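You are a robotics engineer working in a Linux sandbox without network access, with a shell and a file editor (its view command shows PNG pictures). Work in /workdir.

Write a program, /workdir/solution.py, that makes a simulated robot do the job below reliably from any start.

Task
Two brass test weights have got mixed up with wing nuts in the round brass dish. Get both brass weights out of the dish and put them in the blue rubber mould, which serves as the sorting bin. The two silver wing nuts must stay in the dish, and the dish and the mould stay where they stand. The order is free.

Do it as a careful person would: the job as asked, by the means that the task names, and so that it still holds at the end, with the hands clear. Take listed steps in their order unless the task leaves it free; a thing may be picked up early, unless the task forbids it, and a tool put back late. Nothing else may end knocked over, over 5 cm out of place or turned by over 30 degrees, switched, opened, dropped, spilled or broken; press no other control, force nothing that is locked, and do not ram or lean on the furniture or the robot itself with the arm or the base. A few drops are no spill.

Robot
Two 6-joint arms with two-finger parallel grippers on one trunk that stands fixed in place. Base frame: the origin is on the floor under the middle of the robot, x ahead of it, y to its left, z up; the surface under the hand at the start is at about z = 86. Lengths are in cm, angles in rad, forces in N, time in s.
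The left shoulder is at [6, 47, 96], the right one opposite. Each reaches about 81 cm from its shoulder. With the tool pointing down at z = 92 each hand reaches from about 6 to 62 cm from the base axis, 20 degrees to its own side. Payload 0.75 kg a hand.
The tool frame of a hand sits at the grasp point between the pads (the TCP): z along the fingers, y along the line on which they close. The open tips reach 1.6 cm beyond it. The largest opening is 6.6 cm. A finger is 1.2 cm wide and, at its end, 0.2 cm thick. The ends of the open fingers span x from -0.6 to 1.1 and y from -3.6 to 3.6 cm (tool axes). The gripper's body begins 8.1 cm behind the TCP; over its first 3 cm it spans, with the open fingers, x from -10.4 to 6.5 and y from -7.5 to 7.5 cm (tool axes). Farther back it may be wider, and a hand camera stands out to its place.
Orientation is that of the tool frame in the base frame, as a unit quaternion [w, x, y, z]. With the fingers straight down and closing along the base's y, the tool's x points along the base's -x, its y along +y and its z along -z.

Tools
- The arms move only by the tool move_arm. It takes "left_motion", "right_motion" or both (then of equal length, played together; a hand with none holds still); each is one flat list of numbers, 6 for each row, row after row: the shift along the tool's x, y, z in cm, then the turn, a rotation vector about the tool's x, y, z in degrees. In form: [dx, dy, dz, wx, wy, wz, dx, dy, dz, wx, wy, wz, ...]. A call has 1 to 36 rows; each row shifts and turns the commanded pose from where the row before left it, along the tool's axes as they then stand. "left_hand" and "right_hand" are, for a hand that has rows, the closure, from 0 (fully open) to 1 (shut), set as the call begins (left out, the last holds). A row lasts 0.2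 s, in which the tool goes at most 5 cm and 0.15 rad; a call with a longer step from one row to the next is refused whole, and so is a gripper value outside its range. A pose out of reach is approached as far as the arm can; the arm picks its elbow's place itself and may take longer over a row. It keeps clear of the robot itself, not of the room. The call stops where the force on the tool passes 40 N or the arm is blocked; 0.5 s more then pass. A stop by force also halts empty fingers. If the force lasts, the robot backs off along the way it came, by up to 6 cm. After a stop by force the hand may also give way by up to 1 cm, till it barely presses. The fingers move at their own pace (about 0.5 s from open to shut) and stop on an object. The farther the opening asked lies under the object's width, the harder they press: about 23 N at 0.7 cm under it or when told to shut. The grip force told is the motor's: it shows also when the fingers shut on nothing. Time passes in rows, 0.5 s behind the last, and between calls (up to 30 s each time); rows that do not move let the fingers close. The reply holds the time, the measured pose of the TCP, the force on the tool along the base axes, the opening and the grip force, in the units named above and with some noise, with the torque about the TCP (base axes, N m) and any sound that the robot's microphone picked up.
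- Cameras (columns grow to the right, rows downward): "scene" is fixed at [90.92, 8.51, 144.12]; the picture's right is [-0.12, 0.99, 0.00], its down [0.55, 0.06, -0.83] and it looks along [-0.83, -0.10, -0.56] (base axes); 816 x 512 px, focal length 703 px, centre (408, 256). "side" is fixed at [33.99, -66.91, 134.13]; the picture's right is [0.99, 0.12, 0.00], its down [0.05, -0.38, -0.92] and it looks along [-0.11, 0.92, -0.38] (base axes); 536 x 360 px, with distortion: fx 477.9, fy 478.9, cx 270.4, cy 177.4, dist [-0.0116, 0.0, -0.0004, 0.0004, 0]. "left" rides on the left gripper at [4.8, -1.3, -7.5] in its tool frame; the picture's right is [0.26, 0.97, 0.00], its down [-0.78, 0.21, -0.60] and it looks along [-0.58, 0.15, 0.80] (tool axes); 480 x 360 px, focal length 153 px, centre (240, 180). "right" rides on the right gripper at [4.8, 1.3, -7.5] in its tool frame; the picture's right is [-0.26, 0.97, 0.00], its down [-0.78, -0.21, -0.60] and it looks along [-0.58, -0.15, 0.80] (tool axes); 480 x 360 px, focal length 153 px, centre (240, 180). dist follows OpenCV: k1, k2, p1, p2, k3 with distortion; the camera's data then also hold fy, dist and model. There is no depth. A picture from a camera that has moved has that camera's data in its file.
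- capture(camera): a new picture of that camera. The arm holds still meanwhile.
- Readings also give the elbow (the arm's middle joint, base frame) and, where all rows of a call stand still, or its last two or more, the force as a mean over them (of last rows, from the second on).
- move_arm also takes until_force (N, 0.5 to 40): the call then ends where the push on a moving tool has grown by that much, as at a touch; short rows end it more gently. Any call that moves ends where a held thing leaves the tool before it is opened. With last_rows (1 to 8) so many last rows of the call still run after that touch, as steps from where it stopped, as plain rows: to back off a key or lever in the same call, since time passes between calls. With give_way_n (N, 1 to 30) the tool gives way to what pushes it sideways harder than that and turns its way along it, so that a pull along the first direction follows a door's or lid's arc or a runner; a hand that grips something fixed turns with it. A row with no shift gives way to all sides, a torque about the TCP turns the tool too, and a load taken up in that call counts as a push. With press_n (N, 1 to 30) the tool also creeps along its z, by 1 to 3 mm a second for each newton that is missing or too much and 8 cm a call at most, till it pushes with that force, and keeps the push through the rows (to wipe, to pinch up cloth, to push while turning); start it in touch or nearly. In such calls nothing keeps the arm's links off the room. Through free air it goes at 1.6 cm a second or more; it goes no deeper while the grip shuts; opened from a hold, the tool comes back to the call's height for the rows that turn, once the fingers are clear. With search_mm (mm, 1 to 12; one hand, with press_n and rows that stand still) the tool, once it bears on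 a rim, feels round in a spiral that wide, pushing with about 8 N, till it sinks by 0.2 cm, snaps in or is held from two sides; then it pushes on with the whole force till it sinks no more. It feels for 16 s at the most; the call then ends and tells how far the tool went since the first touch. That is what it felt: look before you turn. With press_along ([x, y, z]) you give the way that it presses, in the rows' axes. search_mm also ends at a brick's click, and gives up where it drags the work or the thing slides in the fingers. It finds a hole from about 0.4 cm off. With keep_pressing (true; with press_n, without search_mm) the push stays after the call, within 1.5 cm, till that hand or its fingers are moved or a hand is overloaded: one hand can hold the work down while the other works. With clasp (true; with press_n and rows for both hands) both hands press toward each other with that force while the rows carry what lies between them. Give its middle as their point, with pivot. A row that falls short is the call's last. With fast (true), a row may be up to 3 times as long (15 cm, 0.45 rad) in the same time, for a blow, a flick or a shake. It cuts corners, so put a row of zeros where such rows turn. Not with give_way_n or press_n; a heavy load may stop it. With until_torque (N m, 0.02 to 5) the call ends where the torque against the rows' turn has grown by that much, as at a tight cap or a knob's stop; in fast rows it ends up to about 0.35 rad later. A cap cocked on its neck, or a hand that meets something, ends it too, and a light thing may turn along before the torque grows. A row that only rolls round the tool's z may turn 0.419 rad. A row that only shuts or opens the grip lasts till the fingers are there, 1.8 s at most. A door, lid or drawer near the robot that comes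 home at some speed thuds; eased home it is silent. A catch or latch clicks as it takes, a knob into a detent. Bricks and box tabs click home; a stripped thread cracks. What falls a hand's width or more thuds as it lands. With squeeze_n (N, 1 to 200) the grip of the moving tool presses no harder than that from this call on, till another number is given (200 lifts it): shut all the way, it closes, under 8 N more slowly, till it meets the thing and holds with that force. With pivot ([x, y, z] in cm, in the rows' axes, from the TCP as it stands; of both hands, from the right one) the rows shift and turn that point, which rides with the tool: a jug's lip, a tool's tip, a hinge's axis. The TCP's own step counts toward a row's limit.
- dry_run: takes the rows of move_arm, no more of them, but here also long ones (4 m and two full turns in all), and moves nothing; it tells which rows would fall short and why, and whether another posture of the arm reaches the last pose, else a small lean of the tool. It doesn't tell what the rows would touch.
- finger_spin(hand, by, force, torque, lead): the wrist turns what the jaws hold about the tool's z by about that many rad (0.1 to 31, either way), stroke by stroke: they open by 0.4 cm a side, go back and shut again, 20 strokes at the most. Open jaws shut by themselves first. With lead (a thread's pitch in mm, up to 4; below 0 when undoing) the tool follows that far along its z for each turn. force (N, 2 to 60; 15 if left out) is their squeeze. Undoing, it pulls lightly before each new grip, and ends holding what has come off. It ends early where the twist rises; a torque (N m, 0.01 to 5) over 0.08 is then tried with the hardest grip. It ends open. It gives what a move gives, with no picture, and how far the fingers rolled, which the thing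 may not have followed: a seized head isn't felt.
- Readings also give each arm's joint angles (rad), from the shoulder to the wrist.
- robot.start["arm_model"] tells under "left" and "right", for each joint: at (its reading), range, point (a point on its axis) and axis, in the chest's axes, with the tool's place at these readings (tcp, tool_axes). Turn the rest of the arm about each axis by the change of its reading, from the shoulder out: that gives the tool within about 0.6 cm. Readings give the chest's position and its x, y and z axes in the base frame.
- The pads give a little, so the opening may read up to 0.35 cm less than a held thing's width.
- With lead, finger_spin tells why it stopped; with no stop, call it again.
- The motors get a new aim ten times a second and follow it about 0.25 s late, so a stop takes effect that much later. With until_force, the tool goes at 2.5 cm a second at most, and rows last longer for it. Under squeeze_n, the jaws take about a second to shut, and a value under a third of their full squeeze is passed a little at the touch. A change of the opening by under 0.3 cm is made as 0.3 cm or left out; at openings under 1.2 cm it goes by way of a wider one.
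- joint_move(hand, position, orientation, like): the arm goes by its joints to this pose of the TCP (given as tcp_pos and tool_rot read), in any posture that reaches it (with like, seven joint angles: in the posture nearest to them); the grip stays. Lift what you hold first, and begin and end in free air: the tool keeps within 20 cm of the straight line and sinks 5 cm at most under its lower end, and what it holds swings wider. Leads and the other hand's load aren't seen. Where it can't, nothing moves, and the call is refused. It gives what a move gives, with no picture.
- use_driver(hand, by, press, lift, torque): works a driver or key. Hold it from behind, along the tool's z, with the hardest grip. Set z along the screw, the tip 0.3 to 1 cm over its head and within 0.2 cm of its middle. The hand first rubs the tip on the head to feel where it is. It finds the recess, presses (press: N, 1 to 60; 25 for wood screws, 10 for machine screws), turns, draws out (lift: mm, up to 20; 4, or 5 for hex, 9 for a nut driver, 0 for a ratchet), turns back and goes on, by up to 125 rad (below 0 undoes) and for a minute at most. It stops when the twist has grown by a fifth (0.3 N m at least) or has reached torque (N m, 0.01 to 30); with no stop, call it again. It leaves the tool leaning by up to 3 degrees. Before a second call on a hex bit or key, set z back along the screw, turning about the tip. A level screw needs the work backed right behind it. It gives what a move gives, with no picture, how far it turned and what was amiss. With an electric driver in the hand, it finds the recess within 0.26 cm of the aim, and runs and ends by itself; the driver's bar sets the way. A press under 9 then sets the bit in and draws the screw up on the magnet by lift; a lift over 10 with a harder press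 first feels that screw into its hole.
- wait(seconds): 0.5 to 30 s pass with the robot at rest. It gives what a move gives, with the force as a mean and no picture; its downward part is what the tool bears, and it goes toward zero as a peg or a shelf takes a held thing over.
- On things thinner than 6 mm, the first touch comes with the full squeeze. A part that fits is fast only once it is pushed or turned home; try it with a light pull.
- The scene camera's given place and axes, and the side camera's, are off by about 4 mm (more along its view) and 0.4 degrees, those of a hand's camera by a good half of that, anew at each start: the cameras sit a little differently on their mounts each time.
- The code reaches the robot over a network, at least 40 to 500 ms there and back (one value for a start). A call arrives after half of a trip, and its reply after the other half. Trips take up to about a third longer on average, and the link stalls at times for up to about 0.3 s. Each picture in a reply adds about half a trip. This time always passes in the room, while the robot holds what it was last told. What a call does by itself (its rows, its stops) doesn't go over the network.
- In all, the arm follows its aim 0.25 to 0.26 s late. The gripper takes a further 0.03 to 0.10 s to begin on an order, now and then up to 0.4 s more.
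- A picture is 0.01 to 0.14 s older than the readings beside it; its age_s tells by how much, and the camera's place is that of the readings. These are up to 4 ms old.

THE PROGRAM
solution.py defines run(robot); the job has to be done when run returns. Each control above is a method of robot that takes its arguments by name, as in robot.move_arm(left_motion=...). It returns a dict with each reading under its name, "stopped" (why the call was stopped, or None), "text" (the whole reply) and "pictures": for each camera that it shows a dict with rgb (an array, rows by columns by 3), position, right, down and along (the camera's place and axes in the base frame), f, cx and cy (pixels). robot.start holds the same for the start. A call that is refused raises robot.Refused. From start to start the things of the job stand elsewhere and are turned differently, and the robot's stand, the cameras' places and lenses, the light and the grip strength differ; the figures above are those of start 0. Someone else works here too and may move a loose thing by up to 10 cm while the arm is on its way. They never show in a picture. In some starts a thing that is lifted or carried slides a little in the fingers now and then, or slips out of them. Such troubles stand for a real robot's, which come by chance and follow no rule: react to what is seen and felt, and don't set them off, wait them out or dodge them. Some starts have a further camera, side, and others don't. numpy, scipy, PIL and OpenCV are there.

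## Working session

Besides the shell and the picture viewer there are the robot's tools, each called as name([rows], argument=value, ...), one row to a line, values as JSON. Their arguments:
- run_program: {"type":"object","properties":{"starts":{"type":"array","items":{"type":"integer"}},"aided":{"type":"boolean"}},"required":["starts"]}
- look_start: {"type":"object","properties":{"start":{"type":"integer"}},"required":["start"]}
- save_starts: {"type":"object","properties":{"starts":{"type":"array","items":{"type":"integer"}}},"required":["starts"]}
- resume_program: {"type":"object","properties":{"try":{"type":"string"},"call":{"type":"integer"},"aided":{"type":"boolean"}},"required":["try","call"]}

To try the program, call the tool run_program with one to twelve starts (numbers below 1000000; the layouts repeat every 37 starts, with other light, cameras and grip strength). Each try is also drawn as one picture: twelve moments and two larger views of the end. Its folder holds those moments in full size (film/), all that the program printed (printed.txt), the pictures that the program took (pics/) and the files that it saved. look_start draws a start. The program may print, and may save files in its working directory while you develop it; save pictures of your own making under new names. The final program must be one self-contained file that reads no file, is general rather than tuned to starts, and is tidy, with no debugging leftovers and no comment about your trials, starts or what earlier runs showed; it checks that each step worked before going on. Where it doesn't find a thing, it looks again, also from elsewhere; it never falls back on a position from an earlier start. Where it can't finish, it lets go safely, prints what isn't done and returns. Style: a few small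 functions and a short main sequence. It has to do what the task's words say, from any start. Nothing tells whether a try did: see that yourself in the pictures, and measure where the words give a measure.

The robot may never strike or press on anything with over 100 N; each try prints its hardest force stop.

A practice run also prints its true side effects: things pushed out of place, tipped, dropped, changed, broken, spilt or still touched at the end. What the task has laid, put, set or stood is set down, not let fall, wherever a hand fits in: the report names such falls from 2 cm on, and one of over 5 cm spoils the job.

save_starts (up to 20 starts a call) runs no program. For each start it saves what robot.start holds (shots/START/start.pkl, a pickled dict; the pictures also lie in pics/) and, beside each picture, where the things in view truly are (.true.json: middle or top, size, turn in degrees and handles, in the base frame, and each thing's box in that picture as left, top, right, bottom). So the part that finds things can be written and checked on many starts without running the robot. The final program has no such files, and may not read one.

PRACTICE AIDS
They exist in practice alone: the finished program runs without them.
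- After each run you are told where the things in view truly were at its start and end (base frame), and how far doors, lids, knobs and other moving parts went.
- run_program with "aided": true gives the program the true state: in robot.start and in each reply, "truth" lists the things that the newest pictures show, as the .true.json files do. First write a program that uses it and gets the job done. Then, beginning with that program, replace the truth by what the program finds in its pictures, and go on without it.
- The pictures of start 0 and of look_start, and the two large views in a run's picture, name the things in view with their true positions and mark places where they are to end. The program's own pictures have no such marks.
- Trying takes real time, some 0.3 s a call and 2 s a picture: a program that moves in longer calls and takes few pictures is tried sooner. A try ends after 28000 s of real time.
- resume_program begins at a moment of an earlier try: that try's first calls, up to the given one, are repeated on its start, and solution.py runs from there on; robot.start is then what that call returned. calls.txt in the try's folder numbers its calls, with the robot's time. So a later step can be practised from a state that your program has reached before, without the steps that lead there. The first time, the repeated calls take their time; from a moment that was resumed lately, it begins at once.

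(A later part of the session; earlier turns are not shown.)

```bash
cd /workdir && sed -n 1050,1370p solution.py
```

```text
class Job:
    def __init__(self, robot):
        self.robot, self.scene = robot, Scene()
        self.arms = [Arm(robot, name) for name in HANDS]
        self.cameras = [name for name in robot.start["pictures"] if name not in HANDS]
        self.clue = None  # where a weight was last seen or held

    def holder(self):
        return next((arm for arm in self.arms if arm.holding), None)

    def nearest_arm(self, point):
        return min(self.arms, key=lambda arm: apart(arm.shoulder, point))

    def take_turn(self, arm):
        for other in self.arms:
            if other is not arm:
                other.park()

    def fixed_views(self):
        self.take_turn(None)
        return [View(self.robot.capture(camera=name)["pictures"][name]) for name in self.cameras]

    def overlook(self, arm, point, side):
        """Bring the hand's camera to where it looks down on the point, from the given side."""
        self.take_turn(arm)
        if arm.width < FULL_OPENING - 0.5:
            arm.rise(BENCH + 9)
            arm.grip(FULL_OPENING)
        yaw = arm.bearing(point) + side
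        pos = vec(*point[:2], TALLEST - 1 if self.scene.vessel_at(point) else HIGH - 1) - 4 * heading(yaw)
        rot = arm.easy_rotation(pos, yaw, 0.5)
        arm.travel(pos, rot)
        arm.go(pos, rot, 1.5, 1.0)

    def views_of_bench(self, fixed):
        """The fixed views, then as many from the hands as are asked for."""
        yield from fixed
        for y in () if self.holder() else (0, -14, 14):
            point = WORK_MIDDLE + [0, y, 0]
            self.overlook(self.nearest_arm(point), point, 0)
            yield self.nearest_arm(point).view()

    def survey(self):
        """Find the dish and the mould, and chart the bench round them."""
        fixed = self.fixed_views()
        for kind in (Dish, Mould):
            anywhere = kind(np.r_[WORK_MIDDLE[:2], kind.turns[0]])
            found = (find_vessel(view, anywhere, WORK_RADIUS)[0] for view in self.views_of_bench(fixed))
            vessel = next(filter(None, found), self.scene.vessels.get(kind))
            if not vessel:
                raise Setback(f"the {kind.name} is not in sight")
            self.scene.update(vessel)
        self.scene.chart_anew(fixed)
        if self.clue is None:
            self.clue = self.scene.vessels[Dish].middle

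    def look(self, arm, point, reach):
        """A hand picture, levelled against the vessel next to a point, and that vessel if seen within the reach."""
        known = min(self.scene.vessels.values(), key=lambda vessel: vessel.outside(point))
        vessel, view = None, arm.view()
        if view.eye[2] > known.rim + 2.5:
            vessel, view = find_vessel(view, known, reach)
        if vessel:
            self.scene.update(vessel)
            arm.level = view.level
        return view, vessel

    def inspect(self, arm, point, side=0.0):
        """Look for the missing weights at a point. What is seen off to the side is looked at again from above."""
        scene = self.scene
        for _ in range(3):
            expected = scene.vessel_at(point)
            point = expected.middle if expected else point
            self.overlook(arm, point, side)
            view, vessel = self.look(arm, point, 13)
            if expected and not vessel:
                return
            if expected and apart(vessel.middle, point) > 3:
                point = vessel.middle
                continue
            if expected:
                scene.chart(view)
                if isinstance(vessel, Dish):
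                    scene.note_nuts(view)
                scene.recount(view, vessel)
            for weight in scene.strays(view, point, 14)[:1]:
                if expected or apart(weight.middle, point) > 2.5:
                    point = weight.middle
                    break
                scene.weights[weight.name] = weight
            else:
                return

    def search(self):
        """Look for the missing weights with all cameras; from other sides too, unless one waits to be carried."""
        scene = self.scene
        for side in np.roll(SIDES, len(scene.failed_poses)):
            points = [vessel.middle for vessel in scene.vessels.values()]
            points.sort(key=lambda point: apart(point, self.clue))
            self.visit(points if scene.vessel_at(self.clue) else [self.clue] + points, side)
            for view in self.fixed_views() if scene.missing() else ():
                for vessel, levelled in [find_vessel(view, known, 3.5) for known in scene.vessels.values()]:
                    if vessel:
                        scene.update(vessel)
                        scene.look_into(levelled, vessel, scene.missing())
                self.visit([weight.middle for weight in scene.strays(view, WORK_MIDDLE, WORK_RADIUS)], side)
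            if scene.unsorted():
                break

    def visit(self, points, side):
        for point in points:
            if self.scene.missing():
                self.inspect(self.nearest_arm(point), point, side)

    def follow(self, arm, weight, first):
        """The weight in a new hand picture."""
        scene, inside = self.scene, self.scene.vessel_at(weight.middle)
        view, vessel = self.look(arm, weight.middle, 3.5)
        if first and vessel and isinstance(inside, Dish):
            scene.note_nuts(view)
        expected = scene.weights[weight.name]
        view = scene.only(view, scene.vessel_at(expected.middle))
        if not first and view.shows(1, expected.hull()).mean() < 0.6:
            return expected
        seen = track_weight(view, expected, slack=1.6 if first and not inside else 0.6,
                            rise=0.1 if vessel else 0.3, lean=0.02 if weight.upright else 0.1)
        if seen.score < GOOD_MATCH - 0.1 or first and inside and not vessel:
            raise Setback(f"the {weight.name} weight is no longer where it was")
        scene.weights[weight.name] = seen
        return seen

    def come_down(self, arm, weight, trip, spot):
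        """Bring the open fingers round a weight in steps, with a look after each; give weight and trip anew."""
        arm.travel(*grasp_pose(arm, weight, trip)[:2])
        for height in DESCENT + (0.0,):
            pos, rot, span = grasp_pose(arm, weight, trip)
            if height > 1 and abs(arm.width - span - trip[2]) > 0.3:
                arm.grip(span + trip[2])
            if np.linalg.norm(arm.pose()[0] - pos) > 0.25:
                arm.approach(pos, rot, height)
                weight = self.follow(arm, weight, height == HOVER)
            if height == HOVER:
                trip = plan_trip(self.scene, arm, weight, spot, trip)[1]
                if self.scene.dish_home is None and isinstance(self.scene.vessel_at(weight.middle), Dish):
                    self.scene.dish_home = self.scene.vessels[Dish].middle
        return weight, trip

    def pick(self, arm, weight, trip, spot):
        """Grip a weight and lift it."""
        self.take_turn(arm)
        self.clue = weight.middle
        weight, trip = self.come_down(arm, weight, trip, spot)
        pos, _, span = grasp_pose(arm, weight, trip)
        opening, miss, held = arm.width, arm.pose()[0] - pos, weight.in_hand(*arm.pose())
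        if apart(miss, np.zeros(2)) > 0.6 or miss[2] > max(trip[3] - 0.4, 0.35):
            raise Setback("the fingers did not get round the weight")
        arm.grip(0)
        by_knob = trip[3] < 0 and KNOB < arm.width < 4 * KNOB
        held.name = weight.name if by_knob else weight_of_width(arm.width)
        if not held.name or abs(arm.width - span + 0.1) > 0.55 and not by_knob:
            arm.grip(opening)
            raise Setback("the grip missed the weight")
        self.scene.weights = {name: w for name, w in self.scene.weights.items() if name not in (weight.name, held.name)}
        arm.holding = held.moved(vec(0, -held.hull()[:, 1].max() / 2 - held.hull()[:, 1].min() / 2, 0))
        arm.withdraw()

    def check_hold(self, arm, view):
        """See how the weight sits in the fingers."""
        seen = track_weight(view, arm.holding.moved(*arm.pose()), 0.4, 0.3, 0.15)
        if seen.score > GOOD_MATCH:
            arm.holding = seen.in_hand(*arm.pose())

    def lower(self, arm, spot, way):
        """Bring the held weight down to its place in steps, with a look after each; give the set-down anew."""
        scene = self.scene
        arm.travel(*set_down_pose(scene, arm, arm.holding, spot, way))
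        for height in DESCENT:
            arm.approach(*set_down_pose(scene, arm, arm.holding, spot, way), height)
            place = scene.vessels[Mould].middle if spot is None else spot
            view, vessel = self.look(arm, place, 3.5) if height else (arm.view(), None)
            if spot is None and not vessel and height > 1:
                raise Setback("the mould is no longer where it was")
            self.check_hold(arm, view)
            if height > 1:
                way = plan_set_down(scene, arm, spot, way)[1]
        return way

    def put(self, arm, spot):
        """Set the held weight down at a spot on the bench or, for None, in the mould, and see that it is there."""
        scene = self.scene
        self.take_turn(arm)
        cost, way = plan_set_down(scene, arm, spot)
        if spot is None and cost > HOPELESS / 2:
            spot = scene.handover_spot(self.arms)
            cost, way = plan_set_down(scene, arm, spot)
        if cost > HOPELESS:
            raise Setback("there is no place to set the weight down")
        _, _, play, drop, _, _ = self.lower(arm, spot, way)
        weight = arm.holding.moved(*arm.pose())
        fall = weight.hull()[:, 2].min() - scene.floor_at(weight.middle)
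        if fall > drop + 1.0 or spot is None and scene.vessels[Mould].outside(weight.middle) > -1.2:
            raise Setback("the weight did not get down to its place")
        arm.grip(arm.width + 0.1 + play)
        arm.withdraw()
        if spot is None:
            scene.weights[weight.name] = weight.resting(Mould.floor)
        self.clue = weight.middle
        self.inspect(arm, weight.middle)

    def sort_weights(self):
        """Carry weights till none is found outside the mould."""
        for _ in range(ATTEMPTS):
            arm, spot = self.holder(), None
            if not arm:
                self.search()
                if not self.scene.unsorted():
                    return
                weight = max(self.scene.unsorted(), key=lambda w: (not self.scene.vessel_at(w.middle), w.score))
                arm, trip, spot = plan_route(self.scene, self.arms, weight)
                self.pick(arm, weight, trip, spot)
            self.put(arm, spot)

    def turn_back(self, nut):
        """Come down on a wing of a nut in steps and pinch it, without lifting the nut."""
        arm, pinch = plan_pinch(self.scene, self.arms, nut)
        self.take_turn(arm)
        arm.travel(*pinch_pose(arm, nut, pinch))
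        arm.grip(pinch[2])
        for height in DESCENT:
            arm.approach(*pinch_pose(arm, nut, pinch), height)
            view, dish = self.look(arm, nut.middle, 3.5)
            if dish:
                self.scene.note_nuts(view)
            seen = self.scene.nuts[nut.name]
            if apart(seen.middle, nut.middle) > 2.5 or abs(seen.axis @ nut.axis) < 0.9 or height == HOVER and not dish:
                raise Setback("the wing nut is no longer where it was")
            nut = replace(nut, middle=seen.middle)
        arm.grip(0)
        arm.grip(pinch[2])
        arm.withdraw()

    def slide_back(self, arm):
        """Push the dish back to where it stood, with shut fingers against the nearer side of its rim."""
        home, middle = self.scene.dish_home, self.scene.vessels[Dish].middle
        way, yaw = unit(home - middle), arm.bearing(middle)
        rim = (Dish.rim - Dish.floor - 1.5) * UP - np.copysign(Dish.corner, way @ heading(yaw)) * way
        start, end = middle + rim - 2.4 * way, home + rim - 0.8 * way
        arm.grip(0)
        for tips in (start + HOVER * UP, start, end, end - way):
            rot = arm.easy_rotation(tips, yaw, 0.9)
            arm.go(tips - rot @ TIPS, rot, 0.6, 0.5)
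        arm.withdraw()

    def check_dish(self):
        """Look till the dish and both nuts are seen lying as they did; put right what was knocked on the way."""
        scene = self.scene
        arm = self.nearest_arm(scene.vessels[Dish].middle)
        for side in 3 * SIDES:
            self.inspect(arm, scene.vessels[Dish].middle, side)
            if scene.dish_shifted():
                self.slide_back(arm)
            elif scene.turned_nuts():
                self.turn_back(scene.turned_nuts()[0])
            elif scene.nuts_in_view == len(NUTS):
                return

    def back_off(self):
        """Lift the hands clear and forget what may have changed."""
        for arm in self.arms:
            if arm.aim:
                self.scene.failed_poses.append(arm.aim)
            if not arm.parked:
                self.clue, arm.aim = arm.pose()[0], None
                with suppress(Setback):
                    arm.rise(arm.safe_height(arm.pose()[1]))
        for weight in () if self.holder() else self.scene.unsorted():
            del self.scene.weights[weight.name]

    def let_go(self, arm):
        """Stand a weight that can't be brought home on the bench, or else lower it where it is till it rests."""
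        with suppress(Setback):
            self.put(arm, self.scene.handover_spot(self.arms))
        if arm.holding:
            pos, rot = arm.pose()
            drop = arm.holding.moved(pos, rot).hull()[:, 2].min() - self.scene.floor_at(pos)
            with suppress(Setback):
                arm.go(pos - drop * UP, rot, 0.5, 0.5)
            arm.grip(arm.width + 1.0)

    def clear_hands(self):
        with suppress(Setback):
            if self.holder():
                self.let_go(self.holder())
        for arm in self.arms:
            with suppress(Setback):
                arm.park()

    def report(self):
        left = self.scene.missing() + [weight.name for weight in self.scene.unsorted()]
        for name in SIZES:
            print(f"The {name} weight is {'not seen ' if name in left else ''}in the mould.")
        if self.scene.turned_nuts() or self.scene.nuts_in_view < len(NUTS):
            print("A wing nut is not seen lying in the dish as before.")
        if self.scene.dish_shifted():
            print("The dish is not back where it stood.")


def run(robot):
    job = Job(robot)
    for _ in range(ATTEMPTS):
        try:
            job.survey()
            job.sort_weights()
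            job.check_dish()
            break
        except Setback as setback:
            print(f"Looking again: {setback}.")
            job.back_off()
    job.clear_hands()
    job.report()
```

```bash
cd /workdir && ls dev; cat dev/ed.py; cat dev/build.py; ls runs/035_start246 runs/035_start246/pics | head -50; head -c 3000 runs/035_start246/calls.txt
```

```text
a.png
b.png
build.py
clean.py
collect1.py
crop.py
data.py
ds.pkl
ds.py
ds2.py
e30.py
ed.py
exp1.py
final_v1.py
fit0.py
harness_data.py
harness_drop.py
harness_knock.py
harness_nuts.py
harness_slide.py
idx.py
lag.py
layouts.py
lead.py
main.py
main_v1.py
main_v2.py
main_v3.py
main_v4.py
main_v5.py
main_v6.py
mv.py
pcrop.py
perc.py
rep.py
sheet.py
slides.py
slips.py
summ.py
t1.py
t10.py
t11.py
t12.py
t13.py
t14.py
t2.py
t20.py
t21.py
t22.py
t23.py
t24.py
t25.py
t26.py
t27.py
t3.py
t31.py
t32.py
t4.py
t5.py
t6.py
t7.py
t8.py
t9.py
util.py
v1.py
v2.py
v3.py
v4.py
v5.py
v6.py
v7.py
v8.py
v9.py
class Ed:
    def __init__(s,f='/workdir/dev/main.py'): s.f=f; s.s=open(f).read()
    def rep(s,a,b):
        assert s.s.count(a)==1,(s.s.count(a),a)
        s.s=s.s.replace(a,b)
    def between(s,a,b,new):
        assert s.s.count(a)==1,(s.s.count(a),a)
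        i=s.s.index(a);j=s.s.index(b,i) if b else len(s.s)
        s.s=s.s[:i]+new+s.s[j:]
    def save(s):
        open(s.f,'w').write(s.s); compile(s.s,s.f,'exec'); open('/workdir/solution.py','w').write(s.s)
import ast,re,sys
src=open('/workdir/dev/main.py').read()
out='\n'.join(l for l in src.split('\n') if not l.endswith('# DBG')).rstrip()+'\n'
tree=ast.parse(out)
dest=sys.argv[1] if len(sys.argv)>1 else '/workdir/dev/clean.py'
open(dest,'w').write(out)
print(dest,len(out.split('\n')),'lines')
for w in ('dbg','DBG','pickle','LOG','MOVES','TEXT','info','truth','open\\('):
    if re.search(r'\b'+w,out): print('LEFTOVER',w)
names=[]
for n in ast.walk(tree):
    if isinstance(n,(ast.FunctionDef,ast.ClassDef)): names.append(n.name)
    if isinstance(n,ast.Name) and isinstance(n.ctx,ast.Store): names.append(n.id)
    if isinstance(n,ast.Attribute) and isinstance(n.ctx,ast.Store): names.append(n.attr)
    if isinstance(n,ast.alias): names.append(n.asname or n.name)
for n in sorted(set(names)):
    if len(re.findall(r'\b'+n+r'\b',out))<2 and n not in('run',): print('UNUSED',n)
for f in ast.walk(tree):
    if isinstance(f,ast.FunctionDef):
        st={n.id for n in ast.walk(f) if isinstance(n,ast.Name) and isinstance(n.ctx,ast.Store)}|{a.arg for a in f.args.args}
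        ld={n.id for n in ast.walk(f) if isinstance(n,ast.Name) and isinstance(n.ctx,ast.Load)}
        u=st-ld-{'_','self','cls'}
        if u: print('unused local',f.name,u)
        if f.end_lineno-f.lineno>24: print('long fn',f.name,f.end_lineno-f.lineno+1)
for i,l in enumerate(out.split('\n')):
    if len(l)>120: print(i+1,len(l),l.strip())
runs/035_start246:
calls.txt
film
film.png
pics
printed.txt
solution.py

runs/035_start246/pics:
000_left.json
000_left.png
000_right.json
000_right.png
000_scene.json
000_scene.png
000_side.json
000_side.png
003_scene.json
003_scene.png
004_side.json
004_side.png
007_left.json
007_left.png
014_left.json
014_left.png
017_left.json
017_left.png
019_left.json
019_left.png
021_left.json
021_left.png
023_left.json
023_left.png
029_left.json
029_left.png
031_left.json
031_left.png
033_left.json
033_left.png
036_left.json
036_left.png
045_left.json
045_left.png
052_left.json
052_left.png
054_left.json
054_left.png
056_left.json
056_left.png
060_left.json
1 2.1 s move_arm
2 4.6 s move_arm
3 4.7 s capture
4 5.0 s capture
5 8.3 s move_arm
6 9.5 s move_arm
7 9.7 s capture
8 16.0 s move_arm
9 20.0 s move_arm
10 21.5 s move_arm
11 24.3 s move_arm
12 24.4 s capture
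13 27.3 s move_arm
14 27.4 s capture
15 28.6 s move_arm
16 28.8 s capture
17 30.0 s move_arm
18 30.1 s capture
19 31.2 s move_arm
20 31.3 s capture
21 32.9 s move_arm
22 35.2 s move_arm
23 40.9 s move_arm
24 41.0 s capture
25 42.9 s move_arm
26 43.0 s capture
27 44.6 s move_arm
28 44.7 s capture
29 46.0 s move_arm
30 46.1 s capture
31 47.7 s move_arm
32 50.0 s move_arm
33 51.4 s move_arm
34 53.4 s move_arm
35 56.3 s move_arm
36 57.5 s move_arm
37 57.7 s capture
38 63.5 s move_arm
39 66.5 s move_arm
40 68.0 s move_arm
41 70.6 s move_arm
42 70.7 s capture
43 73.7 s move_arm
44 73.8 s capture
45 75.2 s move_arm
46 75.3 s capture
47 76.6 s move_arm
48 77.4 s move_arm
49 77.5 s capture
50 79.2 s move_arm
51 81.4 s move_arm
52 86.4 s move_arm
53 86.6 s capture
54 88.8 s move_arm
55 89.6 s move_arm
56 89.7 s capture
57 91.5 s move_arm
58 92.3 s move_arm
59 93.1 s move_arm
60 93.2 s capture
61 94.5 s move_arm
62 95.6 s move_arm
63 98.0 s move_arm
64 98.9 s move_arm
65 99.0 s capture
66 99.3 s capture
67 102.3 s move_arm
68 102.4 s capture
69 104.5 s move_arm
70 105.5 s move_arm
71 105.6 s capture
72 107.4 s move_arm
73 108.2 s move_arm
74 109.0 s move_arm
75 109.2 s capture
76 110.5 s move_arm
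77 111.5 s move_arm
78 113.9 s move_arm
79 114.0 s capture
80 114.3 s capture
81 117.3 s move_arm
82 117.5 s capture
83 119.6 s move_arm
84 120.7 s move_arm
85 120.8 s capture
86 122.5 s move_arm
87 123.4 s move_arm
88 124.2 s move_arm
89 124.3 s capture
90 125.6 s move_arm
91 126.7 s move_arm
92 129.1 s move_arm
93 129.2 s capture
94 129.5 s capture
95 135.6 s move_arm
96 136.8 s move_arm
97 136.9 s capture
98 138.9 s move_arm
99 139.7 s move_arm
100 139.9 s capture
101 141.8 s move_arm
102 142.7 s move_arm
103 143.5 s move_arm
104 143.6 s capture
105 144.9 s move_arm
106 145.9 s move_arm
107 148.4 s move_arm
108 148.5 s capture
109 148.8 s capture
110 151.6 s move_arm
111 151.8 s capture
112 153.7 s move_arm
113 153.8 s capture
114 155.4 s move_arm
115 156.2 s move_arm
116 157.1 s move_arm
117 157.2 s capture
118 158.7 s move_arm
119 159.7 s move_arm
120 162.1 s move_arm
121 162.3 s capture
122 162.6 s capture
123 167.3 s move_arm
124 168.3 s move_arm
125 168.5 s capture
126 170.6 s move_arm
127 170.7 s capture
128 172.5 s move_arm
129 173.3 s move_arm
130 174.2 s move_arm
131 174.3 s capture
132 175.7 s move_arm
133 177.1 s move_arm
134 179.4 s move_arm
135 179.5 s capture
136 179.8 s capture
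137 188.6 s move_arm
138 189.6 s move_arm
139 189.7 s capture
140 191.7 s move_arm
141 191.8 s capture
142 193.7 s move_arm
143 194.6 s move_arm
144 194.7 s capture
145 195.9 s move_arm
146 196.8 s move_arm
147 197.6 s move_arm
148 197.7 s capture
149 199.7 s move_arm
150 201.9 s move_arm
151 203.3 s move_arm
152 205.2 s move_arm
153 208.6 s move_arm
154 209.9 s move_ar
```

```bash
cd /workdir && ls runs/035_start246/pics/*.png | xargs -n1 basename | tr '\n' ' '; ls runs/035_start246/film; cat dev/sheet.py; cat dev/crop.py; cat dev/rep.py; cat dev/mv.py; grep -n "# DBG" dev/main.py
```

```text
000_left.png 000_right.png 000_scene.png 000_side.png 003_scene.png 004_side.png 007_left.png 014_left.png 017_left.png 019_left.png 021_left.png 023_left.png 029_left.png 031_left.png 033_left.png 036_left.png 045_left.png 052_left.png 054_left.png 056_left.png 060_left.png 065_left.png 068_left.png 073_left.png 079_scene.png 080_side.png 082_left.png 086_left.png 090_left.png 095_scene.png 096_side.png 098_left.png 102_left.png 106_left.png 111_scene.png 112_side.png 116_left.png 119_left.png 123_left.png 128_scene.png 129_side.png 131_left.png 133_left.png 138_left.png 142_scene.png 143_side.png 146_left.png 148_left.png 153_left.png 157_scene.png 158_side.png 162_left.png 164_left.png 167_left.png 171_left.png 179_left.png 184_left.png 200_left.png 204_left.png 209_left.png 00_0s.png
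01_21s.png
02_46s.png
03_63s.png
04_86s.png
05_99s.png
06_121s.png
07_137s.png
08_157s.png
09_180s.png
10_224s.png
11_258s.png
import sys,cv2,numpy as np
def sheet(files,out,cols,w,labels=None):
    ims=[]
    for i,f in enumerate(files):
        im=cv2.imread(f) if isinstance(f,str) else f
        h=int(im.shape[0]*w/im.shape[1]); im=cv2.resize(im,(w,h),interpolation=cv2.INTER_AREA if w<im.shape[1] else cv2.INTER_CUBIC)
        l=labels[i] if labels else (f[-28:] if isinstance(f,str) else str(i))
        cv2.putText(im,str(l),(3,14),0,0.5,(0,0,0),3);cv2.putText(im,str(l),(3,14),0,0.5,(0,255,255),1)
        ims.append(im)
    H=max(i.shape[0] for i in ims)
    ims=[np.pad(i,((0,H-i.shape[0]),(0,0),(0,0))) for i in ims]
    while len(ims)%cols: ims.append(np.zeros_like(ims[0]))
    cv2.imwrite(out,np.vstack([np.hstack(ims[i:i+cols]) for i in range(0,len(ims),cols)]))
if __name__=='__main__':
    sheet(sys.argv[4:],sys.argv[1],int(sys.argv[2]),int(sys.argv[3]))
# crops of logged looks round their vessel
import sys,pickle,numpy as np,cv2
sys.path.insert(0,'/workdir/dev')
from main import *
from sheet import sheet
def logview(d):
    v=View({'rgb':d['rgb'],'f':d['f'],'cx':d['centre'].real+.5,'cy':d['centre'].imag+.5,'position':d['eye'],'right':d['axes'][0],'down':d['axes'][1],'along':d['axes'][2]})
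    v.pivot,v.level=d['pivot'],d['level'];return v
_c={}
def load(run):
    if run not in _c: _c[run]=pickle.load(open(f'/workdir/runs/{run}/log.pkl','rb'))[0]
    return _c[run]
def entry(run,i):
    e=load(run)[i];v=logview(e[1]);ves=Dish(e[5][0]) if e[0]=='dish' else Mould(e[5][1])
    pos,rot=e[3]
    for f in finger_points(e[4],FINGER[:,0]): v=v.without(v.cover(pos+f@rot.T),3)
    return v,ves,e
def crop(v,pts,size=420,outl=(),pad=6):
    px=v.project(pts);x0,x1,y0,y1=px.real.min()-pad,px.real.max()+pad,px.imag.min()-pad,px.imag.max()+pad
    x0,y0=max(x0,0),max(y0,0);x1,y1=min(x1,v.rgb.shape[1]),min(y1,v.rgb.shape[0])
    s=max(x1-x0,y1-y0);k=size/s
    M=np.array([[k,0,-k*x0],[0,k,-k*y0]])
    im=cv2.warpAffine(v.rgb[:,:,::-1].copy(),M,(size,size),flags=cv2.INTER_CUBIC)
    for o,col in outl:
        p,n,l=v.trace(o)
        for q,w in zip(p.ravel(),l.ravel()):
            if w>0: cv2.circle(im,(int(k*(q.real-x0)),int(k*(q.imag-y0))),1,col,-1)
    return im
def wout(w,v,col=(0,0,255)): return w.outline(np.r_[w.middle,w.axis][None],v.eye),col
if __name__=='__main__':
    ims=[];L=[]
    for a in sys.argv[2:]:
        run,idx=a.split(':')
        for i in map(int,idx.split(',')):
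            v,ves,e=entry(run,i);ims.append(crop(v,ves.hull()));L.append(f'{run} {i}')
    sheet(ims,'/workdir/dev/a.png',int(sys.argv[1]),420,L)
import sys,glob,re
pat=re.compile(r'ROUTE|SETBACK|STOP|release|gripped|inspect' if '-v' in sys.argv else r'SETBACK|STOP')
for d in sorted(glob.glob(f'/workdir/runs/{sys.argv[1]}_start*'),key=lambda s:int(s.split('start')[1])):
    try: L=open(d+'/dbg.txt').read().split('\n')
    except Exception: print(d,'no dbg');continue
    print(d.split('/')[-1],'trips',sum(l.startswith('TRIP') for l in L),'inspects',sum('inspect' in l for l in L),'falls',[l.split()[-1] for l in L if 'release' in l],'routes',[l.split('[')[-1][:-1] for l in L if 'ROUTE' in l][:5])
    for l in L:
        if pat.search(l): print('    ',l.strip()[:170])
import pickle,sys,numpy as np
np.set_printoptions(precision=2,suppress=True,linewidth=200,sign=' ',floatmode='fixed')
for r in sys.argv[1:]:
    print(r)
    for m in pickle.load(open(f'../runs/{r}/log.pkl','rb'))[1]:
        print(m[0][0],f'{m[6]:5.1f}',np.round(m[1],1),'err',m[2],''.join('-0+'[int(w)+1] for w in m[3]),(m[4]*1000).round().astype(int),(m[5][:,1]*1000).round().astype(int),(m[5][:,2]*1000).round().astype(int))
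14:import pickle  # DBG
15:np.set_printoptions(precision=2, suppress=True, linewidth=200)  # DBG
16:LOG, MOVES, TEXT = [], [], []  # DBG
17:def dbg(*a): TEXT.append(' '.join(map(str, a)))  # DBG
456:        dbg(f"      {kind.name} {pose} level {level[0]:.2f} {np.degrees(level[1:]).round(1)} score {score:.2f}")  # DBG
487:    if best and best.score > 0.3: dbg("      found", [round(float(w.score), 2) for w in fits], best.name, best.middle, best.axis)  # DBG
509:    dbg(f"      track {weight.name} by {pose[:3] - weight.middle} axis {unit(pose[3:])} score {score:.2f}")  # DBG
646:            dbg("    STOP", self.stretch(*self.pose()), stopped, self.reply[f"{self.name}_wrist_force"], self.reply["clock"])  # DBG
683:        MOVES.append((self.name, pos - start, self.reading()[0] - pos, way, angles - self.angles(), self.leads, self.reply["clock"]))  # DBG
692:            if tries and step < 1: dbg("      err", at - pos)  # DBG
728:        dbg(f"    at +{height}: {self.pose()[0]} stretch {self.stretch(*self.pose()):.2f} t {self.reply['clock']}")  # DBG
903:        self.info = f"gap {gap[0]:.2f} tall {tall[0]:.1f} stretch {stretch[0]:.1f} bend {bend[0]:.2f} pos {pos[0, 0]}"  # DBG
908:                if near[0] < 0.8: self.info = self.info.replace("pos", f"{other.name} {near[0]:.2f} pos")  # DBG
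920:        dbg(f"    handover {self.cells.reshape(-1, 3)[cost.argmin()]} cost {cost.min():.1f} room {room.ravel()[cost.argmin()]:.1f} gap {gap.ravel()[cost.argmin()]:.1f}")  # DBG
1004:    scene.info1 = scene.info  # DBG
1012:    if cost < 60: dbg(f"    trip {arm.name} to {spot} cost {cost:.1f}: {np.degrees(trip[[0, 1, 5]]).round()} {trip[2:5]} {scene.info1} -> {np.degrees(trip[6:8]).round()} {trip[8:]} {scene.info}")  # DBG
1018:_plan_set_down = plan_set_down  # DBG
1019:def plan_set_down(scene, arm, spot, near=None):  # DBG
1020:    cost, way = _plan_set_down(scene, arm, spot, near)  # DBG
1021:    dbg(f"    set down {arm.name} at {spot} cost {cost:.1f}: {np.degrees(way[:2]).round()} {way[2:]} {scene.info}")  # DBG
1022:    return cost, way  # DBG
1038:    dbg("    ROUTE", arm.name, spot, [round(float(r[0]), 1) for r in routes])  # DBG
1065:    pinch_cost(scene, arm, nut, pinch[None]); dbg(f"    PINCH {nut.middle} {nut.axis} {arm.name} cost {cost:.1f} {pinch} {scene.info}")  # DBG
1138:        LOG.append((known.name, {k: v for k, v in view.__dict__.items() if k in ("rgb", "f", "centre", "eye", "axes", "pivot", "level")}, arm.name, arm.pose(), arm.width, [v.pose for v in self.scene.vessels.values()]))  # DBG
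1147:            dbg(f"  inspect {expected and expected.name} {point} {arm.name} {side} missing {scene.missing()}")  # DBG
1198:            dbg("      hidden")  # DBG
1230:        dbg(f"    miss {miss}")  # DBG
1234:        dbg(f"    gripped {arm.width} span {span:.2f} held {held.middle} {held.axis}")  # DBG
1249:        dbg(f"    hold {arm.holding.middle} {arm.holding.axis} width {arm.width}")  # DBG
1279:        dbg(f"    release at {weight.middle} {weight.axis} fall {fall:.2f}")  # DBG
1298:                dbg(f"TRIP {weight.name} {weight.middle} {weight.axis}")  # DBG
1319:        dbg(f"    pinched {arm.width}")  # DBG
1329:        dbg(f"    SLIDE {middle} to {home}")  # DBG
1400:            dbg("SETBACK", setback)  # DBG
1406:_run = run  # DBG
1407:def run(robot):  # DBG
1408:    try: _run(robot)  # DBG
1409:    finally: pickle.dump((LOG, MOVES), open("log.pkl", "wb")); open("dbg.txt", "w").write("\n".join(TEXT) + "\n")  # DBG
```

```bash
cd /workdir && P=runs/035_start246/pics; python3 dev/sheet.py dev/a.png 3 536 $P/065_left.png $P/068_left.png $P/073_left.png $P/080_side.png $P/000_side.png $P/171_left.png runs/035_start246/film/04_86s.png runs/035_start246/film/10_224s.png $P/179_left.png; sed -n 150,190p runs/035_start246/calls.txt
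```

```text
150 201.9 s move_arm
151 203.3 s move_arm
152 205.2 s move_arm
153 208.6 s move_arm
154 209.9 s move_arm
155 210.0 s capture
156 212.2 s move_arm
157 213.7 s move_arm
158 214.9 s move_arm
159 215.0 s capture
160 217.0 s move_arm
161 220.9 s move_arm
162 223.7 s move_arm
163 224.6 s move_arm
164 228.6 s move_arm
165 229.7 s move_arm
166 230.7 s move_arm
167 231.7 s move_arm
168 234.0 s move_arm
169 235.6 s move_arm
170 237.2 s move_arm
171 239.9 s move_arm
172 241.1 s move_arm
173 241.2 s capture
174 242.6 s move_arm
175 243.8 s move_arm
176 245.1 s move_arm
177 245.2 s capture
178 247.2 s move_arm
179 251.7 s move_arm
180 252.9 s move_arm
181 253.0 s capture
182 254.8 s move_arm
183 257.7 s move_arm
```

View /workdir/dev/a.png

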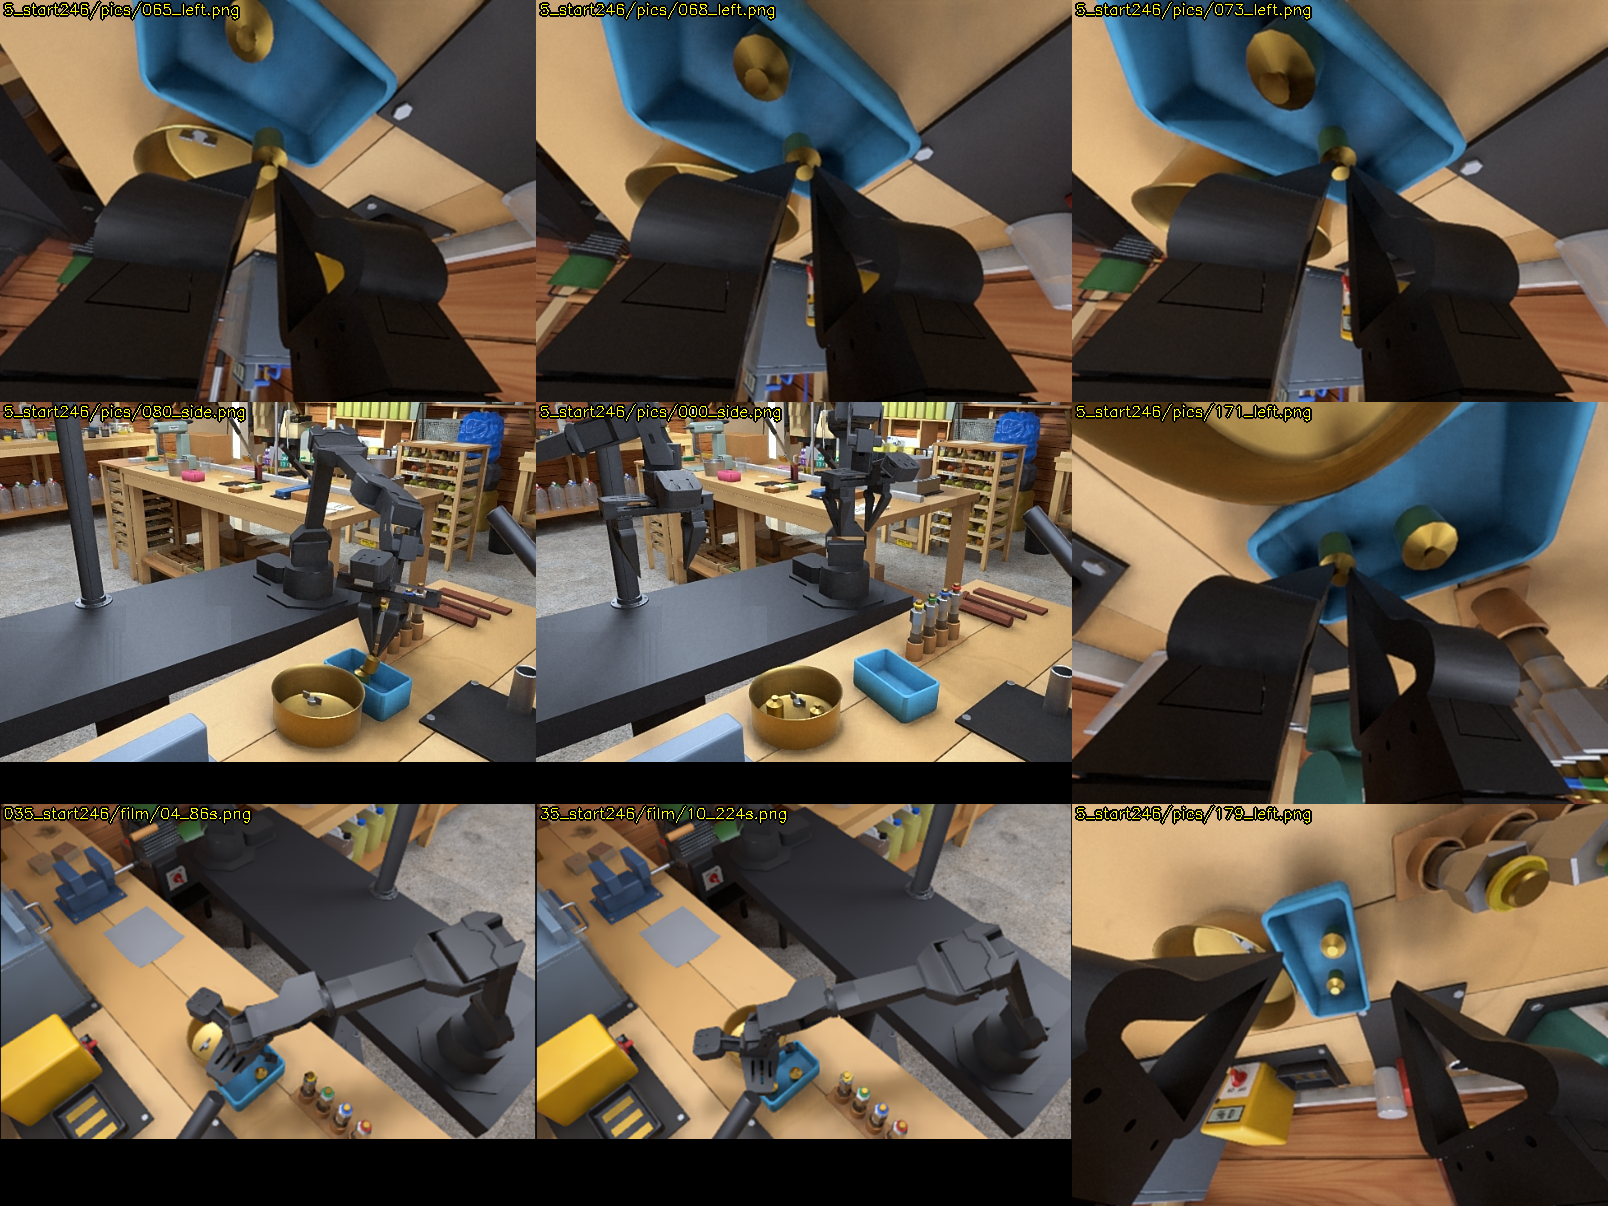

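```bash
cd /workdir && cp solution.py dev/final_v2.py && cp dev/main.py dev/main_v7.py && cp dev/main.py solution.py
```

```text
(no output)
```

run_program(starts=[246,242], aided=true)

```text
start 246: the program ran to its end; ended at 236 s after 161 calls; force stops 7, the hardest at 42 N; side effects: mould was pushed out of place; picture: runs/036_start246/film.png
truly, at the start (base frame, cm): middle test weight middle [46.3, 8.0, 88.0], turned 6.0 degrees; soap mould middle [48.1, 22.1, 88.5], turned 176.0 degrees; large test weight middle [41.7, 3.5, 88.2], turned 6.0 degrees; diesel injector middle [42.2, 33.3, 92.5], turned 6.0 degrees; diesel injector middle [41.8, 37.3, 92.5], turned 6.0 degrees; diesel injector middle [41.4, 41.2, 92.5], turned 6.0 degrees; diesel injector middle [41.0, 45.2, 92.5], turned 6.0 degrees; injector rack middle [41.6, 39.3, 88.0], turned 6.0 degrees; brass dish middle [44.0, 5.7, 88.9], turned 6.0 degrees; wing nut middle [41.3, 8.0, 87.2], turned 6.0 degrees; wing nut middle [46.7, 3.5, 87.2], turned 6.0 degrees; workshop rag middle [46.6, -27.2, 86.1], its own corners [[40.3, -37.3, 86.1], [54.9, -35.2, 86.1], [52.6, -17.6, 86.1], [38.0, -19.8, 86.2]], 100% lying open; injector tester pump lever middle [68.5, 33.9, 109.9], turned to -0.0 degrees (shut 0.0, open 40.0); rusty pipe nipple middle [38.6, 58.9, 87.3], turned 96.0 degrees; rusty coach bolt middle [37.5, 64.5, 86.9], turned 96.0 degrees; pressure pipe union middle [73.1, 39.9, 108.0], turned to 85.0 degrees (shut 0.0, open 85.0)
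truly, at the end (base frame, cm): middle test weight middle [46.8, 7.8, 88.0], turned -7.0 degrees; soap mould middle [50.9, 33.9, 88.8], turned -153.0 degrees; large test weight middle [52.6, 34.6, 88.7], turned -43.0 degrees; diesel injector middle [41.7, 37.0, 92.5], turned 9.0 degrees; vice crank middle [33.9, -52.0, 94.3], turned to 0.0 degrees (shut 0.0, open 360.0); diesel injector middle [41.1, 40.9, 92.5], turned 9.0 degrees; diesel injector middle [40.5, 44.9, 92.5], turned 9.0 degrees; diesel injector middle [39.9, 48.8, 92.5], turned 9.0 degrees; injector rack middle [40.8, 42.9, 88.0], turned 9.0 degrees; bench vice jaw middle [45.2, -50.8, 94.3], slid to 0.0 (shut 0.0, open 5.6); workshop rag middle [46.6, -27.2, 86.1], its own corners [[40.3, -37.3, 86.1], [54.9, -35.2, 86.1], [52.6, -17.6, 86.1], [38.0, -19.8, 86.2]], 100% lying open; wing nut middle [41.8, 8.7, 87.2], turned -10.0 degrees; rusty pipe nipple middle [38.6, 58.9, 87.3], turned 96.0 degrees; brass dish middle [44.0, 6.0, 88.9], turned -7.0 degrees; rusty coach bolt middle [37.5, 64.5, 86.9], turned 96.0 degrees; wing nut middle [46.2, 3.4, 87.2], turned -7.0 degrees
truly, parts that move: injector tester pump lever turns from 0 (shut) to 40 (open) degrees: -0 at the start, -0 to -0 on the way, -0 at the end; pressure pipe union turns from 0 (shut) to 85 (open) degrees: 85 at the start, 85 to 85 on the way, 85 at the end; vice crank turns from 0 (shut) to 360 (open) degrees: 0 at the start, 0 to 0 on the way, 0 at the end; bench vice jaw slides from 0 (shut) to 56 (open) mm: 0 at the start, 0 to 0 on the way, 0 at the end; battery charger switch turns from 0 (shut) to 70 (open) degrees: -0 at the start, -0 to -0 on the way, -0 at the end; blow booth door turns from 0 (shut) to 105 (open) degrees: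 0 at the start, 0 to 0 on the way, 0 at the end; wire wheel switch turns from 0 (shut) to 70 (open) degrees: 0 at the start, 0 to 0 on the way, 0 at the end; gauge valve turns from 0 (shut) to 90 (open) degrees: 0 at the start, 0 to 0 on the way, 0 at the end
Looking again: the mould is no longer where it was.
Looking again: the left hand is blocked on its way down.
Looking again: the left hand is blocked on its way down.
Looking again: the left arm stopped: stopped in row 3 (left hand): the force on the tool passed its limit at 42 N (the readings are from after the stop); the commanded pose is now the measured one.
Looking again: the mould is no longer where it was.
Looking again: the left arm stopped: stopped in row 3 (left hand): the force on the tool passed its limit at 40 N (the readings are from after the stop); the commanded pose is now the measured one.
Looking again: the left hand is blocked on its way down.
Looking again: the left hand is blocked on its way down.
Looking again: the left hand is blocked on its way down.
Looking again: the left arm stopped: stopped in row 5 (left hand): the force on the tool passed its limit at 40 N (the readings are from after the stop); the commanded pose is now the measured one.
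The large weight is in the mould.
The small weight is in the mould.

start 242: the program ran to its end; ended at 346 s after 207 calls; force stops 0; side effects: none; picture: runs/036_start242/film.png
truly, at the start (base frame, cm): middle test weight middle [47.8, -5.9, 88.0], turned -3.0 degrees; soap mould middle [47.5, 14.7, 88.5], turned -166.0 degrees; large test weight middle [42.6, -9.7, 88.2], turned -3.0 degrees; wing nut middle [42.8, -5.2, 87.2], turned -3.0 degrees; brass dish middle [45.2, -7.8, 88.9], turned -3.0 degrees; diesel injector middle [47.6, 24.3, 92.5], turned -3.0 degrees; wing nut middle [47.6, -10.4, 87.2], turned -3.0 degrees; diesel injector middle [47.8, 28.3, 92.5], turned -3.0 degrees; diesel injector middle [48.0, 32.3, 92.5], turned -3.0 degrees; injector rack middle [47.9, 30.3, 88.0], turned -3.0 degrees; diesel injector middle [48.2, 36.3, 92.5], turned -3.0 degrees; workshop rag middle [43.1, -36.2, 86.1], its own corners [[35.4, -45.2, 86.1], [50.2, -45.3, 86.1], [50.4, -27.6, 86.1], [35.7, -27.5, 86.2]], 100% lying open
truly, at the end (base frame, cm): middle test weight middle [48.2, 16.5, 88.1], turned -4.0 degrees; soap mould middle [47.5, 14.8, 88.5], turned -166.0 degrees; large test weight middle [47.2, 13.2, 87.8], turned 104.0 degrees; diesel injector middle [48.0, 32.3, 92.5], turned -3.0 degrees; diesel injector middle [47.8, 28.3, 92.5], turned -3.0 degrees; diesel injector middle [48.2, 36.3, 92.5], turned -3.0 degrees; workshop rag middle [43.1, -36.2, 86.1], its own corners [[35.4, -45.2, 86.1], [50.2, -45.3, 86.1], [50.4, -27.6, 86.1], [35.7, -27.5, 86.2]], 100% lying open; diesel injector middle [47.6, 24.3, 92.5], turned -3.0 degrees; vice crank middle [26.9, -58.8, 94.3], turned to 0.0 degrees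 (shut 0.0, open 360.0); injector rack middle [47.9, 30.3, 88.0], turned -3.0 degrees; bench vice jaw middle [38.3, -59.4, 94.3], slid to 0.0 (shut 0.0, open 5.6); rusty pipe nipple middle [47.8, 50.1, 87.3], turned 87.0 degrees; brass dish middle [45.0, -7.8, 88.9], turned -3.0 degrees; rusty coach bolt middle [47.5, 55.9, 86.9], turned 88.0 degrees; wing nut middle [47.5, -10.4, 87.2], turned -3.0 degrees; blow booth door middle [63.9, -39.7, 97.7], turned to 0.0 degrees (shut 0.0, open 105.0)
truly, parts that move: vice crank turns from 0 (shut) to 360 (open) degrees: 0 at the start, 0 to 0 on the way, 0 at the end; bench vice jaw slides from 0 (shut) to 56 (open) mm: 0 at the start, 0 to 0 on the way, 0 at the end; battery charger switch turns from 0 (shut) to 70 (open) degrees: -0 at the start, -0 to -0 on the way, -0 at the end; blow booth door turns from 0 (shut) to 105 (open) degrees: 0 at the start, 0 to 0 on the way, 0 at the end; injector tester pump lever turns from 0 (shut) to 40 (open) degrees: -0 at the start, -0 to -0 on the way, -0 at the end; pressure pipe union turns from 0 (shut) to 85 (open) degrees: 85 at the start, 85 to 85 on the way, 85 at the end
Looking again: the weight slipped out.
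Looking again: the large weight is no longer where it was.
The large weight is in the mould.
The small weight is in the mould.
```

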